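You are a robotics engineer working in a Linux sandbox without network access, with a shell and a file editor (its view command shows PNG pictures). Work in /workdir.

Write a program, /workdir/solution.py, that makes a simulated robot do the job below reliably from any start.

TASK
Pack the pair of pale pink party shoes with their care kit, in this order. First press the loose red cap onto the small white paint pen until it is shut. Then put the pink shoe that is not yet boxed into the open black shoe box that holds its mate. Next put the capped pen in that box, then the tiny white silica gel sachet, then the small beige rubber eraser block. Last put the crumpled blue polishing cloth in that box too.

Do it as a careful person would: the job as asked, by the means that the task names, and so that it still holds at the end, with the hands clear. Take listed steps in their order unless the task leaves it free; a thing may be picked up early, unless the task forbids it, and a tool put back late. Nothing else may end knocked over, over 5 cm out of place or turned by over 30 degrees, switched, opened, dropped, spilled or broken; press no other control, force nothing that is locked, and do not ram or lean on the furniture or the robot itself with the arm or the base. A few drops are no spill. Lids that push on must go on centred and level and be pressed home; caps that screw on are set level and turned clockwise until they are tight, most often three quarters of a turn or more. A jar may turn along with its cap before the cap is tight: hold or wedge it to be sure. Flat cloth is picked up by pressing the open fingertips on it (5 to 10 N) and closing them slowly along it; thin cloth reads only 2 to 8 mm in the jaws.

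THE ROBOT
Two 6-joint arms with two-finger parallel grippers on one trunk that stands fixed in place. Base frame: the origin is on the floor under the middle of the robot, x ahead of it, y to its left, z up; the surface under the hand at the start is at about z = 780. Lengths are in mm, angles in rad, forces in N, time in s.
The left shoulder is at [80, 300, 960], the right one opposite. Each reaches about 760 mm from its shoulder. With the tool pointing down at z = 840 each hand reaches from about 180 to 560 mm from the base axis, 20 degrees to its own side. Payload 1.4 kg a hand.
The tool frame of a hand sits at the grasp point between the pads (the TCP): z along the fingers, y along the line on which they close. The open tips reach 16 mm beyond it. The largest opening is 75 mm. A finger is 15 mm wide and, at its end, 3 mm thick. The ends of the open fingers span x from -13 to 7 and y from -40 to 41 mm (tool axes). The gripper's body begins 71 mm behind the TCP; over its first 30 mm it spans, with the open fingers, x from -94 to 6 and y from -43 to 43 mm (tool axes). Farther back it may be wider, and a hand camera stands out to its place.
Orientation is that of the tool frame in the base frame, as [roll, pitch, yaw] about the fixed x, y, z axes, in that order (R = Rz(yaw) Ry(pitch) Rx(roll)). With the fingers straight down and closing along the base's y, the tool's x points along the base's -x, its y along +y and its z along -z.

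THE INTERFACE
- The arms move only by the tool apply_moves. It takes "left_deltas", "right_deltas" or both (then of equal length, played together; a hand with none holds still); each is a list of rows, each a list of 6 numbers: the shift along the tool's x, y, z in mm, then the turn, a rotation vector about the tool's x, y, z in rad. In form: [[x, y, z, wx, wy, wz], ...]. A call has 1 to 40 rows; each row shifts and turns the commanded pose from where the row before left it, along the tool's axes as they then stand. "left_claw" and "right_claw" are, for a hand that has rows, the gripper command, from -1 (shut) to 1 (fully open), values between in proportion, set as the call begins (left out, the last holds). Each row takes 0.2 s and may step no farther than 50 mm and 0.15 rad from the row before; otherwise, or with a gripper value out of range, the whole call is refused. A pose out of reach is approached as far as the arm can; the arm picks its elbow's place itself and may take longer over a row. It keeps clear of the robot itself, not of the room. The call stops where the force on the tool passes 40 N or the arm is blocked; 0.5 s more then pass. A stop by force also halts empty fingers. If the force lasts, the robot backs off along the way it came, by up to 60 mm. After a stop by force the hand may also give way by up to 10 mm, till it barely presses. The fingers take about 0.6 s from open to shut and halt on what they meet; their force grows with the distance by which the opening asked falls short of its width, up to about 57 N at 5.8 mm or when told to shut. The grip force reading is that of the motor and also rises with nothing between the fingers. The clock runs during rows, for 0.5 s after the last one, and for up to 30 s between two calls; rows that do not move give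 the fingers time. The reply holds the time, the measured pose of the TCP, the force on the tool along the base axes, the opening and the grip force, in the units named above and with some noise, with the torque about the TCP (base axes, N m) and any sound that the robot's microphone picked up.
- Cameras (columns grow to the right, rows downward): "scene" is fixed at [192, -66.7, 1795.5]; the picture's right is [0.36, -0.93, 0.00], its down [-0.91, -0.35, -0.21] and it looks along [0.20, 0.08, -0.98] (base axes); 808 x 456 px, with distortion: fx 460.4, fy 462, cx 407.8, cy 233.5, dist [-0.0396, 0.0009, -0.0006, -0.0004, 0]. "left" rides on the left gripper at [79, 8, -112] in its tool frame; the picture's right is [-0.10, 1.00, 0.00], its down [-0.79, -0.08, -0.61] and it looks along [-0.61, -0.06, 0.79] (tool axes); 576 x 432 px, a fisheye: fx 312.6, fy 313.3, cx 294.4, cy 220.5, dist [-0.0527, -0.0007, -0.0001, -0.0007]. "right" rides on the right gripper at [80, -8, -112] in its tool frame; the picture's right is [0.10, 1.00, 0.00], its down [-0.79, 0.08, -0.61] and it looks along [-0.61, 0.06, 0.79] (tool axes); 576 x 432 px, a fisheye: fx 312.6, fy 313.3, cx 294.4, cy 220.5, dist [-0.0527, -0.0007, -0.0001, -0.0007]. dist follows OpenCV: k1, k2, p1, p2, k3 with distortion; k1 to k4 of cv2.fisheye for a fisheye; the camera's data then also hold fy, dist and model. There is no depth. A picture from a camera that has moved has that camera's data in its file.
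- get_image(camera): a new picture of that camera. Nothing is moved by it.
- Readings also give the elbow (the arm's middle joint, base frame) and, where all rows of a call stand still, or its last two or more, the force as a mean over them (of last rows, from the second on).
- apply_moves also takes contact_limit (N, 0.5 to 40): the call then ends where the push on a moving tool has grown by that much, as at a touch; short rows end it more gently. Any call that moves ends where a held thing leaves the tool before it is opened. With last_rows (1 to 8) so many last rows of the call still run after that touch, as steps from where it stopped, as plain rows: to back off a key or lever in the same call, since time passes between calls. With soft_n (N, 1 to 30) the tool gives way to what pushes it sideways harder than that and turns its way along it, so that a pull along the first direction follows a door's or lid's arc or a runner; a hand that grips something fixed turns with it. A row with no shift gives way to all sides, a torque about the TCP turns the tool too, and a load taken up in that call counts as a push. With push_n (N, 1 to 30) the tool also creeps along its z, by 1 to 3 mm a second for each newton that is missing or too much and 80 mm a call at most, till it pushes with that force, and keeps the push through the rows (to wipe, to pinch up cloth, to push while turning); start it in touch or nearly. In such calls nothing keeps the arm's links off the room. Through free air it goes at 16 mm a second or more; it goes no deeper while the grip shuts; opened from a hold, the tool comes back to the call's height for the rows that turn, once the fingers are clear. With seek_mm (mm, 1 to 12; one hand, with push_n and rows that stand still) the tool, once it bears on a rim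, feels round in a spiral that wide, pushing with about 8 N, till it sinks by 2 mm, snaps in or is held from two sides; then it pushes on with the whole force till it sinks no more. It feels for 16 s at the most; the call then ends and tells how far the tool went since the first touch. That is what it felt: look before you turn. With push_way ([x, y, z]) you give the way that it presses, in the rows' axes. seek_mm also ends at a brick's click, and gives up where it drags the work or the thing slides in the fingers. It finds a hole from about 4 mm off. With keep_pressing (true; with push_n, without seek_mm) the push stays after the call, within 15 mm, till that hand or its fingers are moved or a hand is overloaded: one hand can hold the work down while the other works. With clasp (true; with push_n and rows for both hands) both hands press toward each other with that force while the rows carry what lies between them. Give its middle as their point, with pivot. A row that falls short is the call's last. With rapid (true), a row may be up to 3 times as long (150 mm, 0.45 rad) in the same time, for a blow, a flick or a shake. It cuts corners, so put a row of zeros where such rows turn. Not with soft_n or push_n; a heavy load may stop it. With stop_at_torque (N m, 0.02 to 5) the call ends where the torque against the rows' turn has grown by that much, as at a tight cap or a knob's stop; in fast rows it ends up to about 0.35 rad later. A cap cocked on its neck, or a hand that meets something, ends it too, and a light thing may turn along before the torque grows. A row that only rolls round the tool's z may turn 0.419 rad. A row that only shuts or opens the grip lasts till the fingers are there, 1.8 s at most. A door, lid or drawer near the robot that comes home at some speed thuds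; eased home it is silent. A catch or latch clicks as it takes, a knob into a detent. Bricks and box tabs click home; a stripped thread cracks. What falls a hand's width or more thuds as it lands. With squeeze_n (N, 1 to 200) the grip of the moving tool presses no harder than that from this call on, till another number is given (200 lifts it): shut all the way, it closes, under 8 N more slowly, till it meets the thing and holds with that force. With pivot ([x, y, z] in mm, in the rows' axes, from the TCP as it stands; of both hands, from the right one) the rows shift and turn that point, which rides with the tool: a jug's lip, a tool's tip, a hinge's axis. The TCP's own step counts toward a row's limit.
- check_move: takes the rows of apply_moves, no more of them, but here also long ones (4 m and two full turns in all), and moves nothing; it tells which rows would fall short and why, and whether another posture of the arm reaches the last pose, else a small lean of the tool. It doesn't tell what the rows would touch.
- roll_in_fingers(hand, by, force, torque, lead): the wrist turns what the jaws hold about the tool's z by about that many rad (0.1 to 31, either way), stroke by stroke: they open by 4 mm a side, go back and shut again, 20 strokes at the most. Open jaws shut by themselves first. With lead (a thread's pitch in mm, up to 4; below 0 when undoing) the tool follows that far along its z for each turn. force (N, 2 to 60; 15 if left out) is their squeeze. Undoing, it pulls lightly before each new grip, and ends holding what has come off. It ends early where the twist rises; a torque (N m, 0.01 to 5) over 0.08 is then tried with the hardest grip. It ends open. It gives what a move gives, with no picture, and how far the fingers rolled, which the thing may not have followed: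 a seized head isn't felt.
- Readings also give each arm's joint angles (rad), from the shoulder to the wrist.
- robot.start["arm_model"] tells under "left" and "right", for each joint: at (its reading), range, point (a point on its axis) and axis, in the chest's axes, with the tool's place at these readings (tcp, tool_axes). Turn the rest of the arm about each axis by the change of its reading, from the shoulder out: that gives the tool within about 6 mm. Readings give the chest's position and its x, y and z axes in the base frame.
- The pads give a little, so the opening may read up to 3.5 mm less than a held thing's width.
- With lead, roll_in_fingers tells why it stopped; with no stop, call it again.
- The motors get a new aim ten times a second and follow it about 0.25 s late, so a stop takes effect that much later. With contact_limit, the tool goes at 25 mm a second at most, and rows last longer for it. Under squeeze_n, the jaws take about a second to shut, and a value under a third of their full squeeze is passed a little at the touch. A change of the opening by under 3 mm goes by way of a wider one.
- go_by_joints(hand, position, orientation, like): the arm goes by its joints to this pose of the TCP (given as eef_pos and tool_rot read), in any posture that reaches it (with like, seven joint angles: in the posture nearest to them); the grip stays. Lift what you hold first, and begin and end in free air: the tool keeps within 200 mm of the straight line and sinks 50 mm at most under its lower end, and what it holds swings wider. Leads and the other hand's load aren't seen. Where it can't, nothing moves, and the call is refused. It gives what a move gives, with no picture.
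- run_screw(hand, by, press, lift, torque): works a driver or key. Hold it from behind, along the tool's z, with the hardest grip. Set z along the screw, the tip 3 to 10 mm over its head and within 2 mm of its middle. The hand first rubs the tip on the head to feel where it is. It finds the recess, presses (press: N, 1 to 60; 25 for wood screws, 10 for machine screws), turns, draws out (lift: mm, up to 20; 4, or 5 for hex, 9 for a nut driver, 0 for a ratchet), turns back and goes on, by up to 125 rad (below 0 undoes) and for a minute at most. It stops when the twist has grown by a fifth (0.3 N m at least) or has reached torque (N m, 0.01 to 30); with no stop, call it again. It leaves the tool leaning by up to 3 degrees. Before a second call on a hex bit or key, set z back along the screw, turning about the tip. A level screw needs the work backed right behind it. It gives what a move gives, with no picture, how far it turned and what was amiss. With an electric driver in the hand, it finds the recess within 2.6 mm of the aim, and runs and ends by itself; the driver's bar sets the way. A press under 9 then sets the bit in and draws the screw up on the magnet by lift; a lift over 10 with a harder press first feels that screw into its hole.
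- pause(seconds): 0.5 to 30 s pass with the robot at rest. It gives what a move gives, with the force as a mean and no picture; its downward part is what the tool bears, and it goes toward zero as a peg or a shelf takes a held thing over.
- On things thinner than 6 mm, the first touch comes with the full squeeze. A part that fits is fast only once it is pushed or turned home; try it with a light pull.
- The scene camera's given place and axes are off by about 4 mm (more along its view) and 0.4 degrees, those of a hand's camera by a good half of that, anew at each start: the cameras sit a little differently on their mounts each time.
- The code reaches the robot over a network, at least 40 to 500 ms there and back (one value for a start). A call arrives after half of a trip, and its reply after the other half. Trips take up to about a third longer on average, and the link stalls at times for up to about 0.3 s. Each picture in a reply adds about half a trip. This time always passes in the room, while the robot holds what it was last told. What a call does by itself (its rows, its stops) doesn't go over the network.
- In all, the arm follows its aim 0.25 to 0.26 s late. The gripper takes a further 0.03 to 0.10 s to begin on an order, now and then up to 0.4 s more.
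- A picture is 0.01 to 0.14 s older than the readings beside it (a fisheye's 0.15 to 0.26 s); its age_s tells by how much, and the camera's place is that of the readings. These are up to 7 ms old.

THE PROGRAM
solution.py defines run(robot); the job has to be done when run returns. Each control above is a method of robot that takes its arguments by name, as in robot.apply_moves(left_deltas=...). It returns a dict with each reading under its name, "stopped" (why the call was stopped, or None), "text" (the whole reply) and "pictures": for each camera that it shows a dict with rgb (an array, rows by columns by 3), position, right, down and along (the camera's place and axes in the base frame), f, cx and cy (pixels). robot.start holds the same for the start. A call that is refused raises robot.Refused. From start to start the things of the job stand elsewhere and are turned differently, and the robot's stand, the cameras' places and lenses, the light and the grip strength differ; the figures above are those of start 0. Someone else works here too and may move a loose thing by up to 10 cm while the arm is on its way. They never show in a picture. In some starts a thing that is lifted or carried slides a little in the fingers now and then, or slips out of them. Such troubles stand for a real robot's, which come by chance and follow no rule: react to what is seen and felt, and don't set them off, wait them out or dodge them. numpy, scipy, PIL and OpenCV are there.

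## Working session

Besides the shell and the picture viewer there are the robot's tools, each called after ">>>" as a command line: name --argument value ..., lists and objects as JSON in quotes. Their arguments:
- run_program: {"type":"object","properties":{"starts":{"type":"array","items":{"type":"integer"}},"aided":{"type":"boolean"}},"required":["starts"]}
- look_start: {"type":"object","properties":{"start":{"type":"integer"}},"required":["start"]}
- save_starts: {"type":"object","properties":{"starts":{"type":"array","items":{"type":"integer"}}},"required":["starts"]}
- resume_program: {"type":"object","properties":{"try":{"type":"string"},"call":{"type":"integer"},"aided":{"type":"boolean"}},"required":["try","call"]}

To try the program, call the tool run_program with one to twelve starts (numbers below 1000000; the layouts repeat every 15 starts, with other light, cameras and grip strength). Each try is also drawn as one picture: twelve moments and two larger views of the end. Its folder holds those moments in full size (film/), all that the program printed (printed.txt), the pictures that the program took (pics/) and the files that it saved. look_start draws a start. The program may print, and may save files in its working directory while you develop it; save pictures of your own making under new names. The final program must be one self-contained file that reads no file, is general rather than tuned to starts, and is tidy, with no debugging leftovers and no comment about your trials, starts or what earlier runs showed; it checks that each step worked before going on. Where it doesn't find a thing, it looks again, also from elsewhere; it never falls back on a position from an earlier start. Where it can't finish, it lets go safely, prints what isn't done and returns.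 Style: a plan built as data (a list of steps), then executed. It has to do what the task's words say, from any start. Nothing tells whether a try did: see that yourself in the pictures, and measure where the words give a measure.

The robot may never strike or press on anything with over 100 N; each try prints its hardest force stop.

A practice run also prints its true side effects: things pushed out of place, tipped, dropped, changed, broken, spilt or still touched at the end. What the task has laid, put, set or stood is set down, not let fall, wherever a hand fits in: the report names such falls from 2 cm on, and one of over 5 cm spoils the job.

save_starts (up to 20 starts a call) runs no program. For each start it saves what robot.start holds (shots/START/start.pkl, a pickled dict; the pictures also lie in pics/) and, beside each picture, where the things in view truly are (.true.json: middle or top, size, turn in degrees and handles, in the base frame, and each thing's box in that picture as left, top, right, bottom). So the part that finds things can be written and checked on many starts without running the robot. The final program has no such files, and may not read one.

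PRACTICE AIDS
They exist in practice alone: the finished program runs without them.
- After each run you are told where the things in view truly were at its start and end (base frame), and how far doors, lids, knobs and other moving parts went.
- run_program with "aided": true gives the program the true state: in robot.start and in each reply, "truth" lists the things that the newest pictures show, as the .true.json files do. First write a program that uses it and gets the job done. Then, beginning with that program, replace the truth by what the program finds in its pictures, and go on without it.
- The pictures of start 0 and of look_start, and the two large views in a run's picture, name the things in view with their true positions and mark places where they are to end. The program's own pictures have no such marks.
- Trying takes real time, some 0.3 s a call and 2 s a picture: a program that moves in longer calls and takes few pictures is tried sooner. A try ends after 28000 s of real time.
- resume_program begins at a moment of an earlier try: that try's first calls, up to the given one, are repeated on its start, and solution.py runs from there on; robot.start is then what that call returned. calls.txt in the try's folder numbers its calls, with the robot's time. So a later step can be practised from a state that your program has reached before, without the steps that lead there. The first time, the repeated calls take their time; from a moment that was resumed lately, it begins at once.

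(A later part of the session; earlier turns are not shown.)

```bash
cd /workdir; sed -n 12,75p runs/015_start0/log.txt | cut -c1-210; echo; sed -n 12,75p runs/015_start1/log.txt | cut -c1-210
```

```text
   9  15.0 survey (406 2 -2d s1.00) ['(402 -34 -10d s0.64)'] {'pen': '(344 197 -178d s0.72)', 'cap': '(308 180 0d s0.99)', 'shoe': '(332 -179 -175d s0.70)', 'sachet': '(540 249 -17d s0.81)', 'eraser': '(506 188
   9  15.0 choose_grip cap right Grip(turn=40, lean=25, width=(9, 17), cost=0.0, back=0.0)
  10  21.9       T mate [403 -45 838 -97   0] 
  11  21.9 calibrate r True [ 336.2 -148.   958.9] [-7.9 14.5  0.7] [-0.5 -1.1  0.1]
  13  29.4 place r [304.9 176.4 878.3] lag [-0.3 -1.5 -3. ] [-0.6  0.1 -0. ] w 75.0
  14  29.4 confirm (308 180 0d s0.99) -> (312 194 0d s0.93)
  15  33.2 place r [309.6 190.6 836.5] lag [ 0.4 -1.6  0.2] [-0.   0.  -0.1] w 75.0
  16  33.2 confirm (312 194 0d s0.93) -> (311 194 0d s0.90)
  17  36.8       T pen [345 185 786  94  90] 
  17  36.8 place r [308.3 190.7 810.4] lag [-0.1 -0.7  4.1] [ 0.1 -0.1  0.1] w 41.0
  18  41.5       T pen [346 198 786 130  90] 
  18  41.5       T cap [ 311  157  796 -113    0] 
  18  41.5 set_fingers r [310.2 193.6 813.2] lag [1.8 2.2 6.9] [ 0.8 -0.5  0. ] w 5.3
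  19  42.8 set_fingers r [310.3 193.6 813.2] lag [1.9 2.2 6.9] [ 0.7 -0.5 -0. ] w 4.6
  19  42.8 >> press the cap onto the pen: the cap is not in the fingers, which read 4.6 mm
  20  44.5 set_fingers l [ 282.8  398.9 1010. ] lag [ 2.8 -1.1  0. ] [ 0.3  0.  -0.3] w 75.0
  21  46.9 set_fingers r [310.  192.6 811.8] lag [1.6 1.2 5.5] [ 0.5 -0.4  0. ] w 16.6
  22  50.0 move r [306.  182.6 951.8] lag [ 1.2 -1.7  6.8] [ 0.6 -0.3  0. ] w 16.6
  25  58.6 move l [ 282.6  399.  1010.1] lag [ 2.6 -1.   0.1] [ 0.3  0.  -0.3] w 75.0
  27  59.7 survey (406 -1 -2d s1.01) ['(401 -34 -9d s0.64)'] {'pen': '(346 205 -140d s0.83)', 'cap': '(307 164 0d s1.06)', 'shoe': '(332 -179 -175d s0.70)', 'sachet': '(540 249 -17d s0.81)', 'eraser': '(506 188
  27  59.7 choose_grip cap right Grip(turn=40, lean=25, width=(9, 17), cost=0.0, back=0.0)
  29  71.7 place r [303.2 161.  880.5] lag [-0.7 -0.9 -0.8] [-0.3  0.1  0. ] w 74.9
  30  71.7 confirm (307 164 0d s1.06) -> (312 177 0d s0.95)
  31  75.5 place r [310.  176.6 839.8] lag [1.3 1.7 3.5] [ 0.5 -0.2 -0. ] w 74.9
  32  75.5 confirm (312 177 0d s0.95) -> (309 178 0d s0.92)
  33  79.1 place r [307.3 174.9 806.7] lag [ 0.9 -0.3  0.4] [ 0.2 -0.2 -0. ] w 41.0
  34  83.4       T pen [349 196 786 137  90] 
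  34  83.4       T cap [ 310  154  796 -114    0] 
  34  83.4 set_fingers r [306.7 174.7 806.5] lag [ 0.3 -0.5  0.2] [0.1 0.  0. ] w 13.1
  35  85.2 set_fingers r [306.7 174.7 806.5] lag [ 0.3 -0.5  0.2] [0.1 0.  0. ] w 12.6
  36  87.0       T cap [ 308  151  819 -114    1] 
  36  87.0 move r [305.7 171.7 830. ] lag [ -0.7  -3.5 -11.3] [-0.9  0.5  0.1] w 12.6
  37  91.3       T cap [ 330  -91  998 -103    1] 
  37  91.3 choose_grip pen left Grip(turn=180, lean=0, width=(8, 15), cost=0.0, back=0.0)
  39  95.2 calibrate l True [353.4 174.5 955.6] [-3.   7.3 -0.3] [-0.5  1.5 -4.2]
  41 102.5 place l [345.7 206.1 866.7] lag [0.2 0.9 0.7] [ 0.3 -0.1  0. ] w 75.0
  42 102.5 confirm (346 205 -140d s0.83) -> (344 202 -134d s0.99)
  43 106.3 place l [343.7 202.7 825.5] lag [-0.1  0.7 -0.5] [ 0.2  0.2 -0.2] w 75.0
  44 106.3 confirm (344 202 -134d s0.99) -> (343 202 -134d s0.98)
  45 109.8 place l [342.7 201.5 806.2] lag [-0.3 -0.2  0.2] [ 0.1 -0.1  0. ] w 39.0
  46 111.7 move l [345.4 201.4 794.6] lag [ 2.4 -0.3  7.6] [-0.1 -0.5  0.1] w 38.9
  47 114.3 set_fingers l [345.7 201.6 794.5] lag [ 2.7 -0.1  7.5] [-0.1 -0.5 -0. ] w 11.7
  48 115.6 set_fingers l [345.5 201.  794.5] lag [ 2.5 -0.7  7.5] [-0.1 -0.3 -0.1] w 11.0
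  49 117.7       T pen [344 196 817 137  89] 
  49 117.7 move l [338.8 202.5 826.4] lag [-4.2  0.8 -4.6] [ 0.3  1.  -0.1] w 11.0
  50 122.8       T pen [ 339  188  887 -150   54] 
  51 125.5 place l [331.1 198.9 890.3] lag [-0.1  1.   0.1] [ 0.1  0.1 -0.1] w 11.0
  52 130.0       T cap [ 330   41  980 -170   52] 
  53 133.3       T cap [ 327   98  937 -169   52] 
  53 133.3 place r [326.  112.5 942.4] lag [-0.8 -0.6 -1.5] [-0.2  0.2  0. ] w 12.6
  55 133.3 >> press the cap onto the pen: the cap's mouth is not seen
  56 135.9 move r [326.  112.3 942.3] lag [-0.8 -0.8 -2.7] [-0.3  0.3 -0.1] w 12.6
  58 142.3       T cap [ 283 -409 1008 -175   25] 
  59 144.2       T pen [ 337  190  935 -150   54] 
  59 144.2 move l [330.5 198.2 940.7] lag [-0.7  0.3 -4.3] [ 0.1  0.7 -0.3] w 11.0
  61 149.5       T pen [287 390 996 115  89] 
  62 149.5 survey (407 2 -2d s1.00) ['(401 -34 -9d s0.65)'] {'pen': None, 'cap': '(460 -377 0d s0.49)', 'shoe': '(332 -178 -174d s0.70)', 'sachet': '(540 249 -17d s0.81)', 'eraser': '(506 188 -17d s0.81)', 'clo
  63 156.2       T pen [ 339  192  887 -149   54] 
  64 158.9       T pen [ 338  190  884 -149   54] 
  64 158.9 place l [330.9 197.7 889.9] lag [-0.3 -0.2 -0.3] [0.1 0.1 0.1] w 11.0
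  65 163.8       T cap [ 328   42  980 -169   51] 
  66 167.3       T cap [ 325   99  935 -169   51] 
  66 167.3 place r [326.  112.4 940.7] lag [-0.8 -0.7 -3.2] [-0.4  0.3 -0. ] w 12.6
  68 167.3 >> press the cap onto the pen: the cap's mouth is not seen

   9  12.8 survey (405 -57 -2d s1.14) ['(399 -93 -8d s0.62)'] {'pen': '(343 140 -178d s0.78)', 'cap': '(307 124 0d s1.05)', 'shoe': '(363 -224 -11d s0.65)', 'sachet': '(493 234 -14d s0.80)', 'eraser': '(460 159
   9  12.8 choose_grip cap right Grip(turn=100, lean=25, width=(9, 17), cost=6.0, back=0.0)
  11  17.9 calibrate r True [ 335.2 -217.   958.1] [-7.2  3.6  1. ] [-2.9 -2.1 -1.1]
  12  24.0       T mate [403 -95 838 -97   0] 
  13  26.4 place r [307.2 119.6 882. ] lag [-0.4 -0.3  0.7] [ 0.2  0.  -0.1] w 75.2
  14  26.4 confirm (307 124 0d s1.05) -> (307 121 0d s0.96)
  15  29.3 place r [307.  116.3 834.6] lag [-0.6 -1.4 -1.7] [-0.2 -0.   0. ] w 75.2
  16  29.3 confirm (307 121 0d s0.96) -> (307 123 0d s0.89)
  17  32.0       T pen [344 148 786 -88  90] 
  17  32.0 place r [308.  118.9 806.8] lag [ 0.1 -0.5  0.5] [-0.   0.  -0.1] w 40.8
  18  34.3 set_fingers r [307.3 119.  806.3] lag [-0.6 -0.4  0. ] [-0.  -0.1  0. ] w 13.6
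  19  35.2 set_fingers r [307.3 119.  806.4] lag [-0.6 -0.4  0.1] [-0.  -0.1  0.1] w 12.8
  20  36.8       T cap [310 119 820 -90   1] 
  20  36.8 move r [306.3 117.2 830.9] lag [ -1.6  -2.2 -10.4] [-0.8  0.6  0. ] w 12.8
  21  40.4       T cap [ 332  -69  993 -137    0] 
  21  40.4 choose_grip pen left Grip(turn=180, lean=0, width=(8, 15), cost=0.0, back=0.0)
  23  44.5 calibrate l True [346.8 110.8 957.1] [-6.9 -1.6 -0.1] [-1.8 -1.   2. ]
  25  49.1 place l [344.2 140.2 866.5] lag [1.  0.4 0.5] [ 0.2 -0.1 -0.2] w 75.2
  26  49.1 confirm (343 140 -178d s0.78) -> (340 148 -178d s0.97)
  27  52.1 place l [338.9 149.8 824. ] lag [-1.3  1.3 -2. ] [ 0.4  0.3 -0.1] w 75.2
  28  52.1 confirm (340 148 -178d s0.97) -> (339 148 -178d s1.00)
  29  54.8 place l [338.1 149.5 806.4] lag [-0.6  1.2  0.4] [-0.   0.1 -0.3] w 39.2
  30  56.4 move l [341.4 147.7 795.9] lag [ 2.7 -0.6  8.9] [-0.3 -0.5 -0.3] w 39.2
  31  60.6       T pen [345 152 786 -88  90] 
  31  60.6 set_fingers l [341.5 151.1 795.8] lag [2.8 2.8 8.8] [ 0.6 -0.5 -0.3] w 11.6
  32  62.0 set_fingers l [341.4 150.9 795.8] lag [2.7 2.6 8.8] [ 0.6 -0.6 -0.3] w 11.2
  33  63.8       T pen [339 154 815 -87  89] 
  33  63.8 move l [335.2 152.6 825. ] lag [-3.5  4.3 -6. ] [ 0.9  0.4 -0.3] w 11.2
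  34  69.4       T pen [334 194 887  24  53] 
  35  72.0 place l [329.1 199.7 890. ] lag [-2.  -0.  -0.5] [ 0.2  0.2 -0.4] w 11.2
  36  76.2       T cap [327  57 981 168  51] 
  37  79.1       T cap [325 114 940 169  51] 
  37  79.1 place r [325.7 112.4 942.2] lag [-0.2 -0.7 -1.9] [-0.2  0.3 -0. ] w 12.8
  39  79.1 gauge gap 32.5 aside 10.8 swing 3.6 shift [-10.2  -8.4   1.5] nib [49.9 -1.   9.2]
  40  83.0       T cap [334 133 930 169  55] 
  40  83.0 place r [334.3 131.7 931.5] lag [-0.4  0.6 -1.3] [0.1 0.1 0.1] w 12.8
  42  83.0 gauge gap 14.0 aside 0.8 swing 2.3 shift [ -9.9 -10.8   3.3] nib [49.6 -0.8  9.2]
  43  86.7       T cap [334 139 924 170  54] 
  43  86.7 place r [334.7 137.5 926.1] lag [-0.7 -0.4 -2.3] [-0.1  0.2 -0. ] w 12.8
  45  86.7 gauge gap 5.1 aside 1.9 swing 1.3 shift [-10.   -9.9   3. ] nib [49.6 -0.4  9.3]
  46  90.4 place r [335.3 137.1 925.3] lag [ 0.9 -0.  -3.4] [-0.4  0.3  0.1] w 12.8
  48  90.4 gauge gap 5.3 aside 3.3 swing 0.6 shift [ -9.8 -10.4   3. ] nib [49.6 -0.5  9.2]
  49  94.2 place r [335.2 137.6 925. ] lag [ 0.8 -0.1 -3.9] [-0.2  0.2 -0.2] w 12.8
  51  94.2 gauge gap 4.3 aside 3.1 swing 0.3 shift [-10.6 -10.    2.9] nib [49.8 -0.5  9.2]
  52  97.8 place r [334.8 137.  925.5] lag [-0.4 -0.2 -3.5] [-0.2  0.3  0. ] w 12.8
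  54  97.8 gauge gap 4.2 aside 3.6 swing 0.9 shift [-11.1  -9.4   2.3] nib [49.8 -1.1  9.2]
  55 101.5 place r [335.4 135.7 926.6] lag [-1.7 -0.9 -3.1] [-0.4  0.5  0.1] w 12.8
  57 101.5 gauge gap 6.4 aside 3.3 swing 1.1 shift [-10.3  -9.7   2.7] nib [49.8 -1.2  9.2]
  58 108.6       T pen [337 202 878  23  55] 
  58 108.6       T cap [340 158 910 169  54] 
  59 112.8       T pen [343 210 872  22  58] 
  59 112.8       T cap [345 165 902 168  56] 
  59 112.8 >> press the cap onto the pen: a move was refused: row 8 steps farther than a row can; nothing moved
  60 114.3       T pen [338 201 882  25  54] 
  60 114.3       T cap [340 159 916 167  53] 
  60 114.3 move r [339.4 158.7 920. ] lag [  1.  -11.4 -25. ] [-3.1  2.1 -0.9] w 12.8
  62 120.0       T pen [338 197 884  25  53] 
  62 120.0       T cap [ 288 -403  997  148   24] 
  63 121.6       T pen [335 196 935  25  53] 
  63 121.6 move l [330.6 202.5 939.6] lag [-0.5  2.8 -5.4] [0.3 0.9 0.5] w 11.2
  65 126.3       T pen [285 400 995 -66  89] 
  66 126.3 survey (405 -57 -2d s1.14) ['(399 -93 -8d s0.62)'] {'pen': None, 'cap': '(459 -439 0d s0.50)', 'shoe': '(363 -224 -11d s0.65)', 'sachet': '(493 234 166d s0.80)', 'eraser': '(460 159 162d s0.85)', 'cl
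  67 132.8       T pen [338 196 889  25  53] 
  68 135.2       T pen [334 192 885  24  53] 
```

```bash
cd /workdir; ls; wc -l src/*.py; cat build.sh mk.sh; cat devtail.py
```

```text
__pycache__
build.sh
dbg.py
dev.py
devtail.py
geo.py
kin.py
lib.py
mk.sh
mock.py
mont.py
pics
runs
shots
solution.py
src
start0
t1.py
t2.py
t3.py
t4.py
t5.py
t6.py
t7.py
t8.py
t_scene.py
tg.py
view
vis.py
  128 src/a_head.py
  272 src/b_view.py
   93 src/c_edges.py
   86 src/d_arm.py
  169 src/e_hand.py
  143 src/f_plan.py
  122 src/g_cap.py
  287 src/h_job.py
 1300 total
#!/bin/bash
cd /workdir; cat src/[a-z]_*.py > lib.py
#!/bin/bash
cd /workdir; ./build.sh; cat lib.py devtail.py > solution.py; [ -n "$1" ] && echo "$1" >> solution.py; python3 -m py_compile solution.py


# ======== development logging
np.set_printoptions(precision=1, suppress=True, linewidth=220)
_LOG = open('log.txt', 'w', buffering=1); _S = dict(t=0, n=0, truth={}, pic='')
def log(*a): print('%4d %5.1f' % (_S['n'], _S['t']), *a, file=_LOG)
_NAMES = {'paint pen': 'pen', 'pen cap': 'cap', 'right party shoe': 'shoe', 'left party shoe': 'mate', 'silica gel sachet': 'sachet', 'crepe eraser': 'eraser', 'polishing cloth': 'cloth', 'open shoe box': 'box'}
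class _Proxy:
    def __init__(s, r): s.r = r; s.start = r.start; s.Refused = r.Refused; s.note(r.start)
    def note(s, r):
        _S['t'] = r.get('t', _S['t'])
        for t in r.get('truth', []):
            k = _NAMES.get(t['name'])
            if k:
                v = np.array(list(t.get('centre', t.get('top'))) + [t.get('yaw', 0), t.get('tilt', 0)], float); o = _S['truth'].get(k)
                if o is None or abs(v - o).max() > 2.5: _S['truth'][k] = v; log('      T', k, v.astype(int), (np.array(t['corners']).astype(int).tolist(), t.get('top_z')) if k == 'cloth' else '')
    def __getattr__(s, name):
        def call(**a):
            r = getattr(s.r, name)(**a); _S['n'] += 1; s.note(r)
            ex = [l for l in r['text'].split('\n') if l and not l.startswith(('left', 'right', 'chest', 't:', 'truth'))]
            if r['stopped'] or (ex and name != 'get_image'): log('   !!', name, r['stopped'], str(ex)[:400])
            return r
        return call
def _ang(R): return Rotation.from_matrix(R @ DOWN.T).as_euler('ZYX', degrees=True) * [1, -1, 1]
def _fp(p): return None if p is None else '(%.0f %.0f %.0fd s%.2f)' % (p.x, p.y, np.degrees(p.yaw), p.score)
def _wrap(cls, name, say):
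    f = getattr(cls, name)
    def g(*a, **k):
        r = f(*a, **k); log(name, *say(r, *a, **k)); return r
    setattr(cls, name, g)
def _hs(h): return (h.side[0], h.frame.position, 'lag', h.reading.position - h.aim.position, np.degrees(turn_vector(h.reading.rotation @ h.aim.rotation.T)), 'w', h.width)
_wrap(Hand, 'move', lambda r, h, *a, **k: _hs(h)); _wrap(Hand, 'place', lambda r, h, *a, **k: _hs(h)); _wrap(Hand, 'set_fingers', lambda r, h, *a, **k: _hs(h))
_wrap(Hand, 'calibrate', lambda r, h, b: (h.side[0], r, h.frame.position, h.error[:3], np.degrees(h.error[3:])))
_wrap(Shape, 'confirm', lambda r, s, v, p: (_fp(p), '->', _fp(r)))
_wrap(Job, 'survey', lambda r, j: (_fp(j.box), [_fp(p) for p in j.shoes], {t.name: _fp(p) for t, p in j.places.items()}))
_wrap(Terrain, 'choose_grip', lambda g, s, h, t, p: (t.name, h.side, g))
_wrap(Terrain, 'choose_spot', lambda f, s, h, b: (b.from_base(f.position), _ang(f.rotation)))
def _mf(c): g, a, s = c.misfit(); return 'gap %.1f aside %.1f swing %.1f' % (g, np.linalg.norm(a), np.degrees(np.linalg.norm(s))), 'shift', c.shift, 'nib', c.nib
_wrap(Capping, 'gauge', lambda r, c, *a: _mf(c)); _wrap(Capping, 'slide_on', lambda r, c: (r, *_mf(c))); _wrap(Capping, 'press', lambda r, c: (r, *_mf(c)))
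_release = Job.release
def _rel(j, h):
    if DEVLOOK: h.look()
    log('release', h.load.thing.name, (h.frame @ h.load.frame).position); _release(j, h)
    if DEVLOOK: h.look()
Job.release = _rel
_print = print
def print(*a, **k):
    _print(*a, **k)
    if 'file' not in k: log('>>', *a)
_run = run
DEVLOOK = True
def run(robot):
    try: _run(_Proxy(robot))
    except Exception:
        import traceback; log(traceback.format_exc()); raise
```

```bash
cd /workdir; cat src/a_head.py src/b_view.py
```

```text
"""Cap the paint pen, then pack the loose shoe and its care kit into the open shoe box.

Lengths are in mm, angles in rad unless a name says degrees, all in the base frame.
The scene camera tells roughly where a thing is. Each hand then closes in on it with its own
camera, since the fingers lie some millimetres and degrees from where they are read.
"""
import contextlib
import copy
import heapq
from dataclasses import dataclass
from functools import cached_property
from itertools import product

import cv2
import numpy as np
from scipy.optimize import least_squares
from scipy.spatial.transform import Rotation

TABLE = 780.0
BOX_FLOOR, BOX_RIM = 783.0, 864.0
BOX_INNER = np.array([139.5, 83.0])  # half length, half width
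BOX_WALL = 4.0
TIP = 16.0  # how far the fingertips reach beyond the grasp point
UP = np.array([0.0, 0.0, 1.0])
DOWN = np.diag([-1.0, 1.0, -1.0])  # fingers down, camera toward the robot


class Trouble(Exception):
    """A step did not work out; it may be tried again."""


# ---------------------------------------------------------------- geometry

def unit(v):
    return np.asarray(v, float) / np.linalg.norm(v)


def ramp(x, low, high):
    return np.clip((x - low) / (high - low), 0, 1)


def wrap(angle):
    return (angle + np.pi) % (2 * np.pi) - np.pi


def turn(vector):
    """The matrix of a rotation vector."""
    return cv2.Rodrigues(np.asarray(vector, float))[0]


def turn_vector(matrix):
    return Rotation.from_matrix(matrix).as_rotvec()


def yawed(angle):
    return turn([0, 0, angle])


def pointing_down(yaw, lean_degrees=0.0, bank_degrees=0.0):
    """A tool orientation whose fingers lean away from its camera and bank about its x."""
    return yawed(yaw) @ turn([0, -np.radians(lean_degrees), 0]) @ turn([np.radians(bank_degrees), 0, 0]) @ DOWN


def at_height(point, z):
    return np.array([point[0], point[1], z], float)


def block(xs, ys, zs):
    return np.array(list(product(xs, ys, zs)), float)


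@dataclass(frozen=True)
class Frame:
    """A place with an orientation."""
    position: np.ndarray
    rotation: np.ndarray

    def __matmul__(self, other):
        return Frame(self.to_base(other.position), self.rotation @ other.rotation)

    @property
    def inverse(self):
        return Frame(-self.position @ self.rotation, self.rotation.T)

    def to_base(self, points):
        return np.asarray(points, float) @ self.rotation.T + self.position

    def shifted(self, by):
        return Frame(self.position + by, self.rotation)

    def turned(self, vector, pivot):
        change = turn(vector)
        return Frame(pivot + change @ (self.position - pivot), change @ self.rotation)


def straight(first, last, step=30.0):
    """The frames on a straight way, without the first."""
    shift, swing = last.position - first.position, turn_vector(first.rotation.T @ last.rotation)
    count = int(max(np.linalg.norm(shift) / step, np.linalg.norm(swing) / 0.11)) + 1
    return [Frame(first.position + shift * part, first.rotation @ turn(swing * part))
            for part in np.arange(1, count + 1) / count]


@dataclass
class Pose:
    """Where a thing lies on the table, and how well it matched the picture."""
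    x: float
    y: float
    yaw: float = 0.0
    score: float = 0.0

    @property
    def xy(self):
        return np.array([self.x, self.y])

    @property
    def frame(self):
        return Frame(at_height(self.xy, TABLE), yawed(self.yaw))

    def to_base(self, points):
        return self.frame.to_base(points)

    def from_base(self, points):
        return self.frame.inverse.to_base(points)

    def distance(self, other):
        return float(np.linalg.norm(self.xy - other.xy))


# ---------------------------------------------------------------- pictures

class View:
    """A picture with its camera, and maps (0 to 1) of the colours that matter."""

    def __init__(self, picture, hidden=()):
        self.position = np.array(picture["position"], float)
        self.axes = np.array([picture["right"], picture["down"], picture["along"]], float)
        self.focal = np.array([picture["f"], picture["fy"]])
        self.centre = np.array([picture["cx"], picture["cy"]])
        self.dist = np.array(picture["dist"], float)
        self.fisheye = picture["model"] == "fisheye"
        self.rgb = cv2.GaussianBlur(np.asarray(picture["rgb"], np.float32), (0, 0), 0.6)
        self.clear = np.ones(self.rgb.shape[:2], np.float32)
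        for part in hidden:
            cv2.fillConvexPoly(self.clear, cv2.convexHull(self.pixels(part).astype(np.int32)), 0)
        # Colours are told against the table top's, which takes out the camera's cast and gain.
        log = np.log(self.rgb + 6)
        tone = np.dstack([log[..., 0] - log[..., 1], log[..., 1] - log[..., 2], log.mean(2)])
        like_table = cv2.inRange(tone, (0.12, 0.04, 4.3), (0.42, 0.42, 9.0)) > 0
        table = np.median(tone[like_table][::5], 0) if like_table.sum() > 500 else (0.25, 0.17, 4.9)
        self.redder, self.yellower, self.lighter = cv2.split((tone - table).astype(np.float32))

    def carried(self, old, new):
        """This picture as if the hand that took it had been at the new frame instead of the old."""
        view, change = copy.copy(self), new @ old.inverse
        view.position, view.axes = change.to_base(self.position), self.axes @ change.rotation.T
        return view

    def pixels(self, points):
        q = (np.asarray(points, float) - self.position) @ self.axes.T
        k = self.dist
        if self.fisheye:
            radius = np.maximum(np.hypot(q[..., 0], q[..., 1]), 1e-9)
            angle = np.arctan2(radius, q[..., 2])
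            bent = angle * np.polyval([k[3], k[2], k[1], k[0], 1], angle ** 2)
            xy = q[..., :2] * (bent / radius)[..., None]
        else:
            x, y = q[..., 0] / q[..., 2], q[..., 1] / q[..., 2]
            r2 = x * x + y * y
            gain = np.polyval([k[4], k[1], k[0], 1], r2)
            xy = np.stack([x * gain + 2 * k[2] * x * y + k[3] * (r2 + 2 * x * x),
                           y * gain + 2 * k[3] * x * y + k[2] * (r2 + 2 * y * y)], -1)
        return xy * self.focal + self.centre

    @staticmethod
    def at(image, pixels):
        return cv2.remap(image, pixels.astype(np.float32), None, cv2.INTER_LINEAR)

    def sample(self, image, points):
        """The image's values at a two-dimensional array of points."""
        return self.at(image, self.pixels(points))

    def cast(self, points, z):
        """Where points appear on the level plane at height z."""
        rays = points - self.position
        return self.position + rays * ((z - self.position[2]) / rays[..., 2:])

    @cached_property
    def lit(self):
        return ramp(self.lighter, -0.85, -0.55) * self.clear

    @cached_property
    def white(self):
        return (ramp(-self.redder, 0.07, 0.17) * ramp(-self.yellower, -0.04, 0.03)
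                * ramp(self.lighter, -0.5, -0.2) * self.clear)

    @cached_property
    def grey(self):
        return ramp(-self.redder, 0.11, 0.19) * ramp(self.lighter, -1.15, -0.85) * self.clear

    @cached_property
    def red(self):
        return ramp(self.redder, 0.15, 0.5) * ramp(self.rgb[..., 0] - self.rgb[..., 1], 10, 25) * self.clear

    @cached_property
    def blue(self):
        return (ramp(-self.redder, 0.35, 0.6) * ramp(-self.yellower, 0.3, 0.55)
                * ramp(self.rgb[..., 2] - self.rgb[..., 0], 15, 30) * self.clear)

    @cached_property
    def bluish(self):
        return ramp(-self.redder - self.yellower, 0.5, 0.65) * self.lit

    @cached_property
    def khaki(self):
        return ramp(-self.redder, 0.05, 0.13) * ramp(self.yellower - self.redder, 0.14, 0.22) * self.lit

    @cached_property
    def tan(self):
        return (ramp(self.yellower - 0.8 * self.redder, 0.04, 0.11) * ramp(self.redder, -0.19, -0.12)
                * ramp(-self.yellower, -0.6, -0.45) * self.lit)

    @cached_property
    def pink(self):
        return ramp(-self.yellower, 0.05, 0.11) * ramp(self.yellower, -0.45, -0.3) * self.lit

    @cached_property
    def covered(self):
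        """All that is not the bare table top."""
        along, across = self.yellower + 0.4 * self.redder, self.redder - 0.25 * self.yellower
        return self.clear - ramp(-abs(along - 0.03), -0.2, -0.15) * ramp(-abs(across), -0.09, -0.06) * self.lit


def grid(centre, reach, step, z):
    """A square of points on the level plane at height z."""
    ticks = np.arange(-reach, reach + 0.1, step)
    x, y = np.meshgrid(centre[0] + ticks, centre[1] + ticks, indexing="ij")
    return np.stack([x, y, np.full_like(x, z)], -1)


def band(stations, step, inner=None, margin=0.0):
    """Points on a strip given by stations (along, half width, height).

    With inner, only the border from that far outside the strip up to margin is given.
    """
    along, half, height = np.array(stations, float).T
    u, v = np.meshgrid(np.arange(along[0] - margin + step / 2, along[-1] + margin, step),
                       (np.arange(-200, 200) + 0.5) * step)
    outside = np.maximum(abs(v) - np.interp(u, along, half), np.maximum(along[0] - u, u - along[-1]))
    keep = outside <= 0 if inner is None else (outside > inner) & (outside <= margin)
    return np.stack([u[keep], v[keep], np.interp(u[keep], along, height)], -1)


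class Shape:
    """A thing's looks, as parts (colour, weight, points in the thing's frame).

    A part counts with its weight times the share of its points in sight that have the colour.
    """

    def __init__(self, parts, height, step, yaws_degrees, good):
        self.parts, self.z, self.step, self.good = parts, TABLE + height, step, good
        self.yaws = np.radians(yaws_degrees)
        self.radius = max(np.linalg.norm(points - [0, 0, height], axis=1).max() for _, _, points in parts)

    def scores(self, view, poses):
        x, y, yaw = np.asarray(poses, float).T[..., None]
        total = 0
        for colour, weight, points in self.parts:
            u, v, w = points.T
            placed = np.stack(np.broadcast_arrays(x + u * np.cos(yaw) - v * np.sin(yaw),
                                                  y + u * np.sin(yaw) + v * np.cos(yaw), TABLE + w), -1)
            uv = view.pixels(placed)
            in_sight = np.maximum(view.at(view.clear, uv).mean(1), 0.6)
            total = total + weight * view.at(getattr(view, colour), uv).mean(1) / in_sight
        return total

    def refine(self, view, pose):
        """Climb to the best match nearby, in ever finer steps."""
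        moves = block(*[(0, -1, 1)] * 3) * [1, 1, 1.5 / self.radius if len(self.yaws) > 1 else 0]
        best, step, score = np.array([pose.x, pose.y, pose.yaw]), self.step, 0
        for _ in range(30):
            scores = self.scores(view, best + moves * step)
            pick = scores.argmax()
            best, score = best + moves[pick] * step, scores[pick]
            if pick == 0:
                step /= 2
                if step < self.step / 10:
                    break
        return Pose(best[0], best[1], wrap(best[2]), float(score))

    def search(self, view, centre, reach, allowed=None, yaws=None):
        """The best match within reach of centre, or None where there is no good one."""
        slant = np.linalg.norm(view.position - at_height(centre, self.z)) / (view.position[2] - self.z)
        size = int(min(slant, 2.5) * self.radius / self.step) + 1
        plane = grid(centre, (int(reach / self.step) + size) * self.step, self.step, self.z)
        plans = {colour: view.sample(getattr(view, colour), plane) for colour, _, _ in self.parts}
        places = plane[size:-size, size:-size]
        barred = 0 if allowed is None else 9 * ~allowed(places)
        found = []
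        for yaw in self.yaws if yaws is None else yaws:
            kernels = {colour: np.zeros((2 * size + 1,) * 2, np.float32) for colour in plans}
            for colour, weight, points in self.parts:
                seen = view.cast(Pose(*centre[:2], yaw).to_base(points), self.z)[:, :2] - centre[:2]
                cells = np.clip(np.rint(seen / self.step).astype(int) + size, 0, 2 * size)
                np.add.at(kernels[colour], tuple(cells.T), weight / len(points))
            scores = sum(cv2.matchTemplate(plans[c], kernels[c], cv2.TM_CCORR) for c in plans) - barred
            found.append(Pose(*places.reshape(-1, 3)[scores.argmax(), :2], yaw, scores.max()))
        found.sort(key=lambda pose: -pose.score)
        best = max((self.refine(view, pose) for pose in found[:3]), key=lambda pose: pose.score)
        return best if best.score >= self.good else None

    def confirm(self, view, pose):
        """The thing's pose as this picture shows it, or None where it is no longer about there."""
        turns = (-10, 0, 10) if len(self.yaws) > 1 else (0,)
        return self.search(view, pose.xy, 24, yaws=pose.yaw + np.radians(turns))


class BluePatch:
    """The looks of the cloth. Its pose is the nearest point that lies well inside it."""

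    STEP = 3

    def patch(self, view, centre, reach, z):
        """A level plane's points, and which of them the largest blue patch covers."""
        plane = grid(centre, reach, self.STEP, z)
        _, labels = cv2.connectedComponents((view.sample(view.blue, plane) > 0.5).astype(np.uint8))
        areas = np.bincount(labels.ravel())[1:] * self.STEP ** 2
        return plane, labels == (areas.argmax() + 1 if areas.max(initial=0) > 1200 else -1)

    def search(self, view, centre, reach, allowed=None):
        plane, covered = self.patch(view, centre, reach, TABLE + 12)
        if allowed is not None:
            covered &= allowed(plane)
        if not covered.any():
            return None
        depth = cv2.distanceTransform(covered.astype(np.uint8), cv2.DIST_L2, 5) * self.STEP
        merit = (np.interp(depth, (0, 12, 30, 90), (-40, 12, 30, 36))
                 - np.interp(plane[..., 0], (0, 660, 1000), (0, 60, 330)))
        return Pose(*plane[covered][merit[covered].argmax(), :2], 0, 1)

    @staticmethod
    def confirm(view, pose):
        return pose if view.sample(view.blue, grid(pose.xy, 12, 3, TABLE + 8)).mean() > 0.5 else None


def oblong(length, width, height):
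    return [(-length / 2, width / 2, height), (length / 2, width / 2, height)]


def column(inner, outer, heights):
    """Level rings stacked on one another."""
    disc = band(oblong(2 * outer, 2 * outer, 0), outer / 4)
    radii = np.linalg.norm(disc, axis=1)
    return np.vstack([disc[(radii >= inner) & (radii <= outer)] + [0, 0, height] for height in heights])


def ahead_of(along, points):
    return points[points[:, 0] > along]


PEN_BODY = [(-45.5, 6.2, 6.2), (24.5, 6.2, 6.2)]
PEN_NECK = [(24.5, 3.5, 6.2), (39, 3.5, 6.2)]
PEN_NIB = [(39, 1.3, 6.2), (46, 1.3, 6.2)]
PEN_CAP = [(24.5, 6.9, 6.9), (56.5, 6.9, 6.9)]
INSOLE = [(-110, 17, 62), (-98, 23, 61), (-72, 25, 55), (-38, 22, 37), (-18, 25, 25), (4, 31, 14), (25, 22, 10)]
VAMP = [(42, 32, 28), (85, 20, 20), (122, 3, 12)]
RIM = oblong(*2 * (BOX_INNER + BOX_WALL), BOX_RIM - TABLE)
ALL_ROUND, HALF_ROUND = np.arange(0, 360, 8), np.arange(0, 180, 12)

PEN = Shape([("white", 0.85, band(PEN_BODY, 2)), ("white", 0.12, band(PEN_NECK, 2)),
             ("red", 0.06, band(PEN_NIB, 1)), ("white", -0.7, band(PEN_BODY + PEN_NECK, 2, 0, 7)),
             ("covered", -0.4, band(PEN_BODY, 3, 4, 12))],
            height=6, step=2, yaws_degrees=ALL_ROUND, good=0.5)
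CAPPED_PEN = Shape([("white", 0.65, band(PEN_BODY, 2)), ("red", 0.45, band(PEN_CAP, 2)),
                    ("white", -0.5, band(PEN_BODY + PEN_CAP, 2, 0, 7)),
                    ("covered", -0.4, band(PEN_BODY + PEN_CAP, 3, 4, 12))],
                   height=6, step=2, yaws_degrees=ALL_ROUND, good=0.55)
STANDING_CAP = Shape([("red", 1.3, column(0, 7, np.linspace(0, 32, 7))),
                      ("red", -0.9, column(9, 14, (-6, 4, 16, 28, 38))), ("covered", -0.4, column(16, 24, (16,)))],
                     height=16, step=2, yaws_degrees=[0], good=0.45)
LYING_CAP = Shape([("red", 1, band(oblong(32, 14, 7), 2)), ("red", -0.9, band(oblong(32, 14, 7), 2, 2, 8)),
                   ("covered", -0.4, band(oblong(32, 14, 7), 3, 6, 15))],
                  height=7, step=2, yaws_degrees=HALF_ROUND, good=0.45)
SACHET = Shape([("white", 0.8, band(oblong(46, 23, 3), 2)), ("bluish", 0.6, band(oblong(46, 23, 3), 2)),
                ("white", -0.7, band(oblong(46, 23, 3), 2, 0, 8)), ("covered", -0.4, band(oblong(46, 23, 3), 3, 3, 15))],
               height=3, step=2, yaws_degrees=HALF_ROUND, good=0.58)
ERASER = Shape([("khaki", 1, band(oblong(56, 40, 12), 3)), ("khaki", -0.9, band(oblong(56, 40, 12), 3, 0, 9))],
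               height=12, step=3, yaws_degrees=HALF_ROUND, good=0.5)
SHOE = Shape([("tan", 0.65, band(INSOLE, 4)), ("tan", -0.6, ahead_of(-85, band(INSOLE, 4, 0, 12))),
              ("pink", 0.35, band(VAMP, 4)), ("pink", -0.3, ahead_of(50, band(VAMP, 4, 2, 14))),
              ("tan", -0.3, band(VAMP, 8))],
             height=35, step=5, yaws_degrees=ALL_ROUND, good=0.35)
BOXED_SHOE = Shape([("tan", 0.75, band(INSOLE, 4)), ("tan", -0.6, ahead_of(-85, band(INSOLE, 4, 0, 12))),
                    ("tan", -0.4, band(VAMP, 6)), ("grey", -0.25, band(VAMP, 6)),
                    ("grey", 0.25, ahead_of(50, band(VAMP, 4, 2, 14)))],
                   height=35, step=5, yaws_degrees=ALL_ROUND, good=0.3)
CLOTH = BluePatch()
BOX = Shape([("grey", 1, band(RIM, 4, -12, 0)), ("grey", -0.8, band(RIM, 4, 0, 12)), ("grey", 0.3, band(RIM, 16))],
            height=BOX_RIM - TABLE, step=5, yaws_degrees=np.arange(-40, 41, 4), good=0.6)
```

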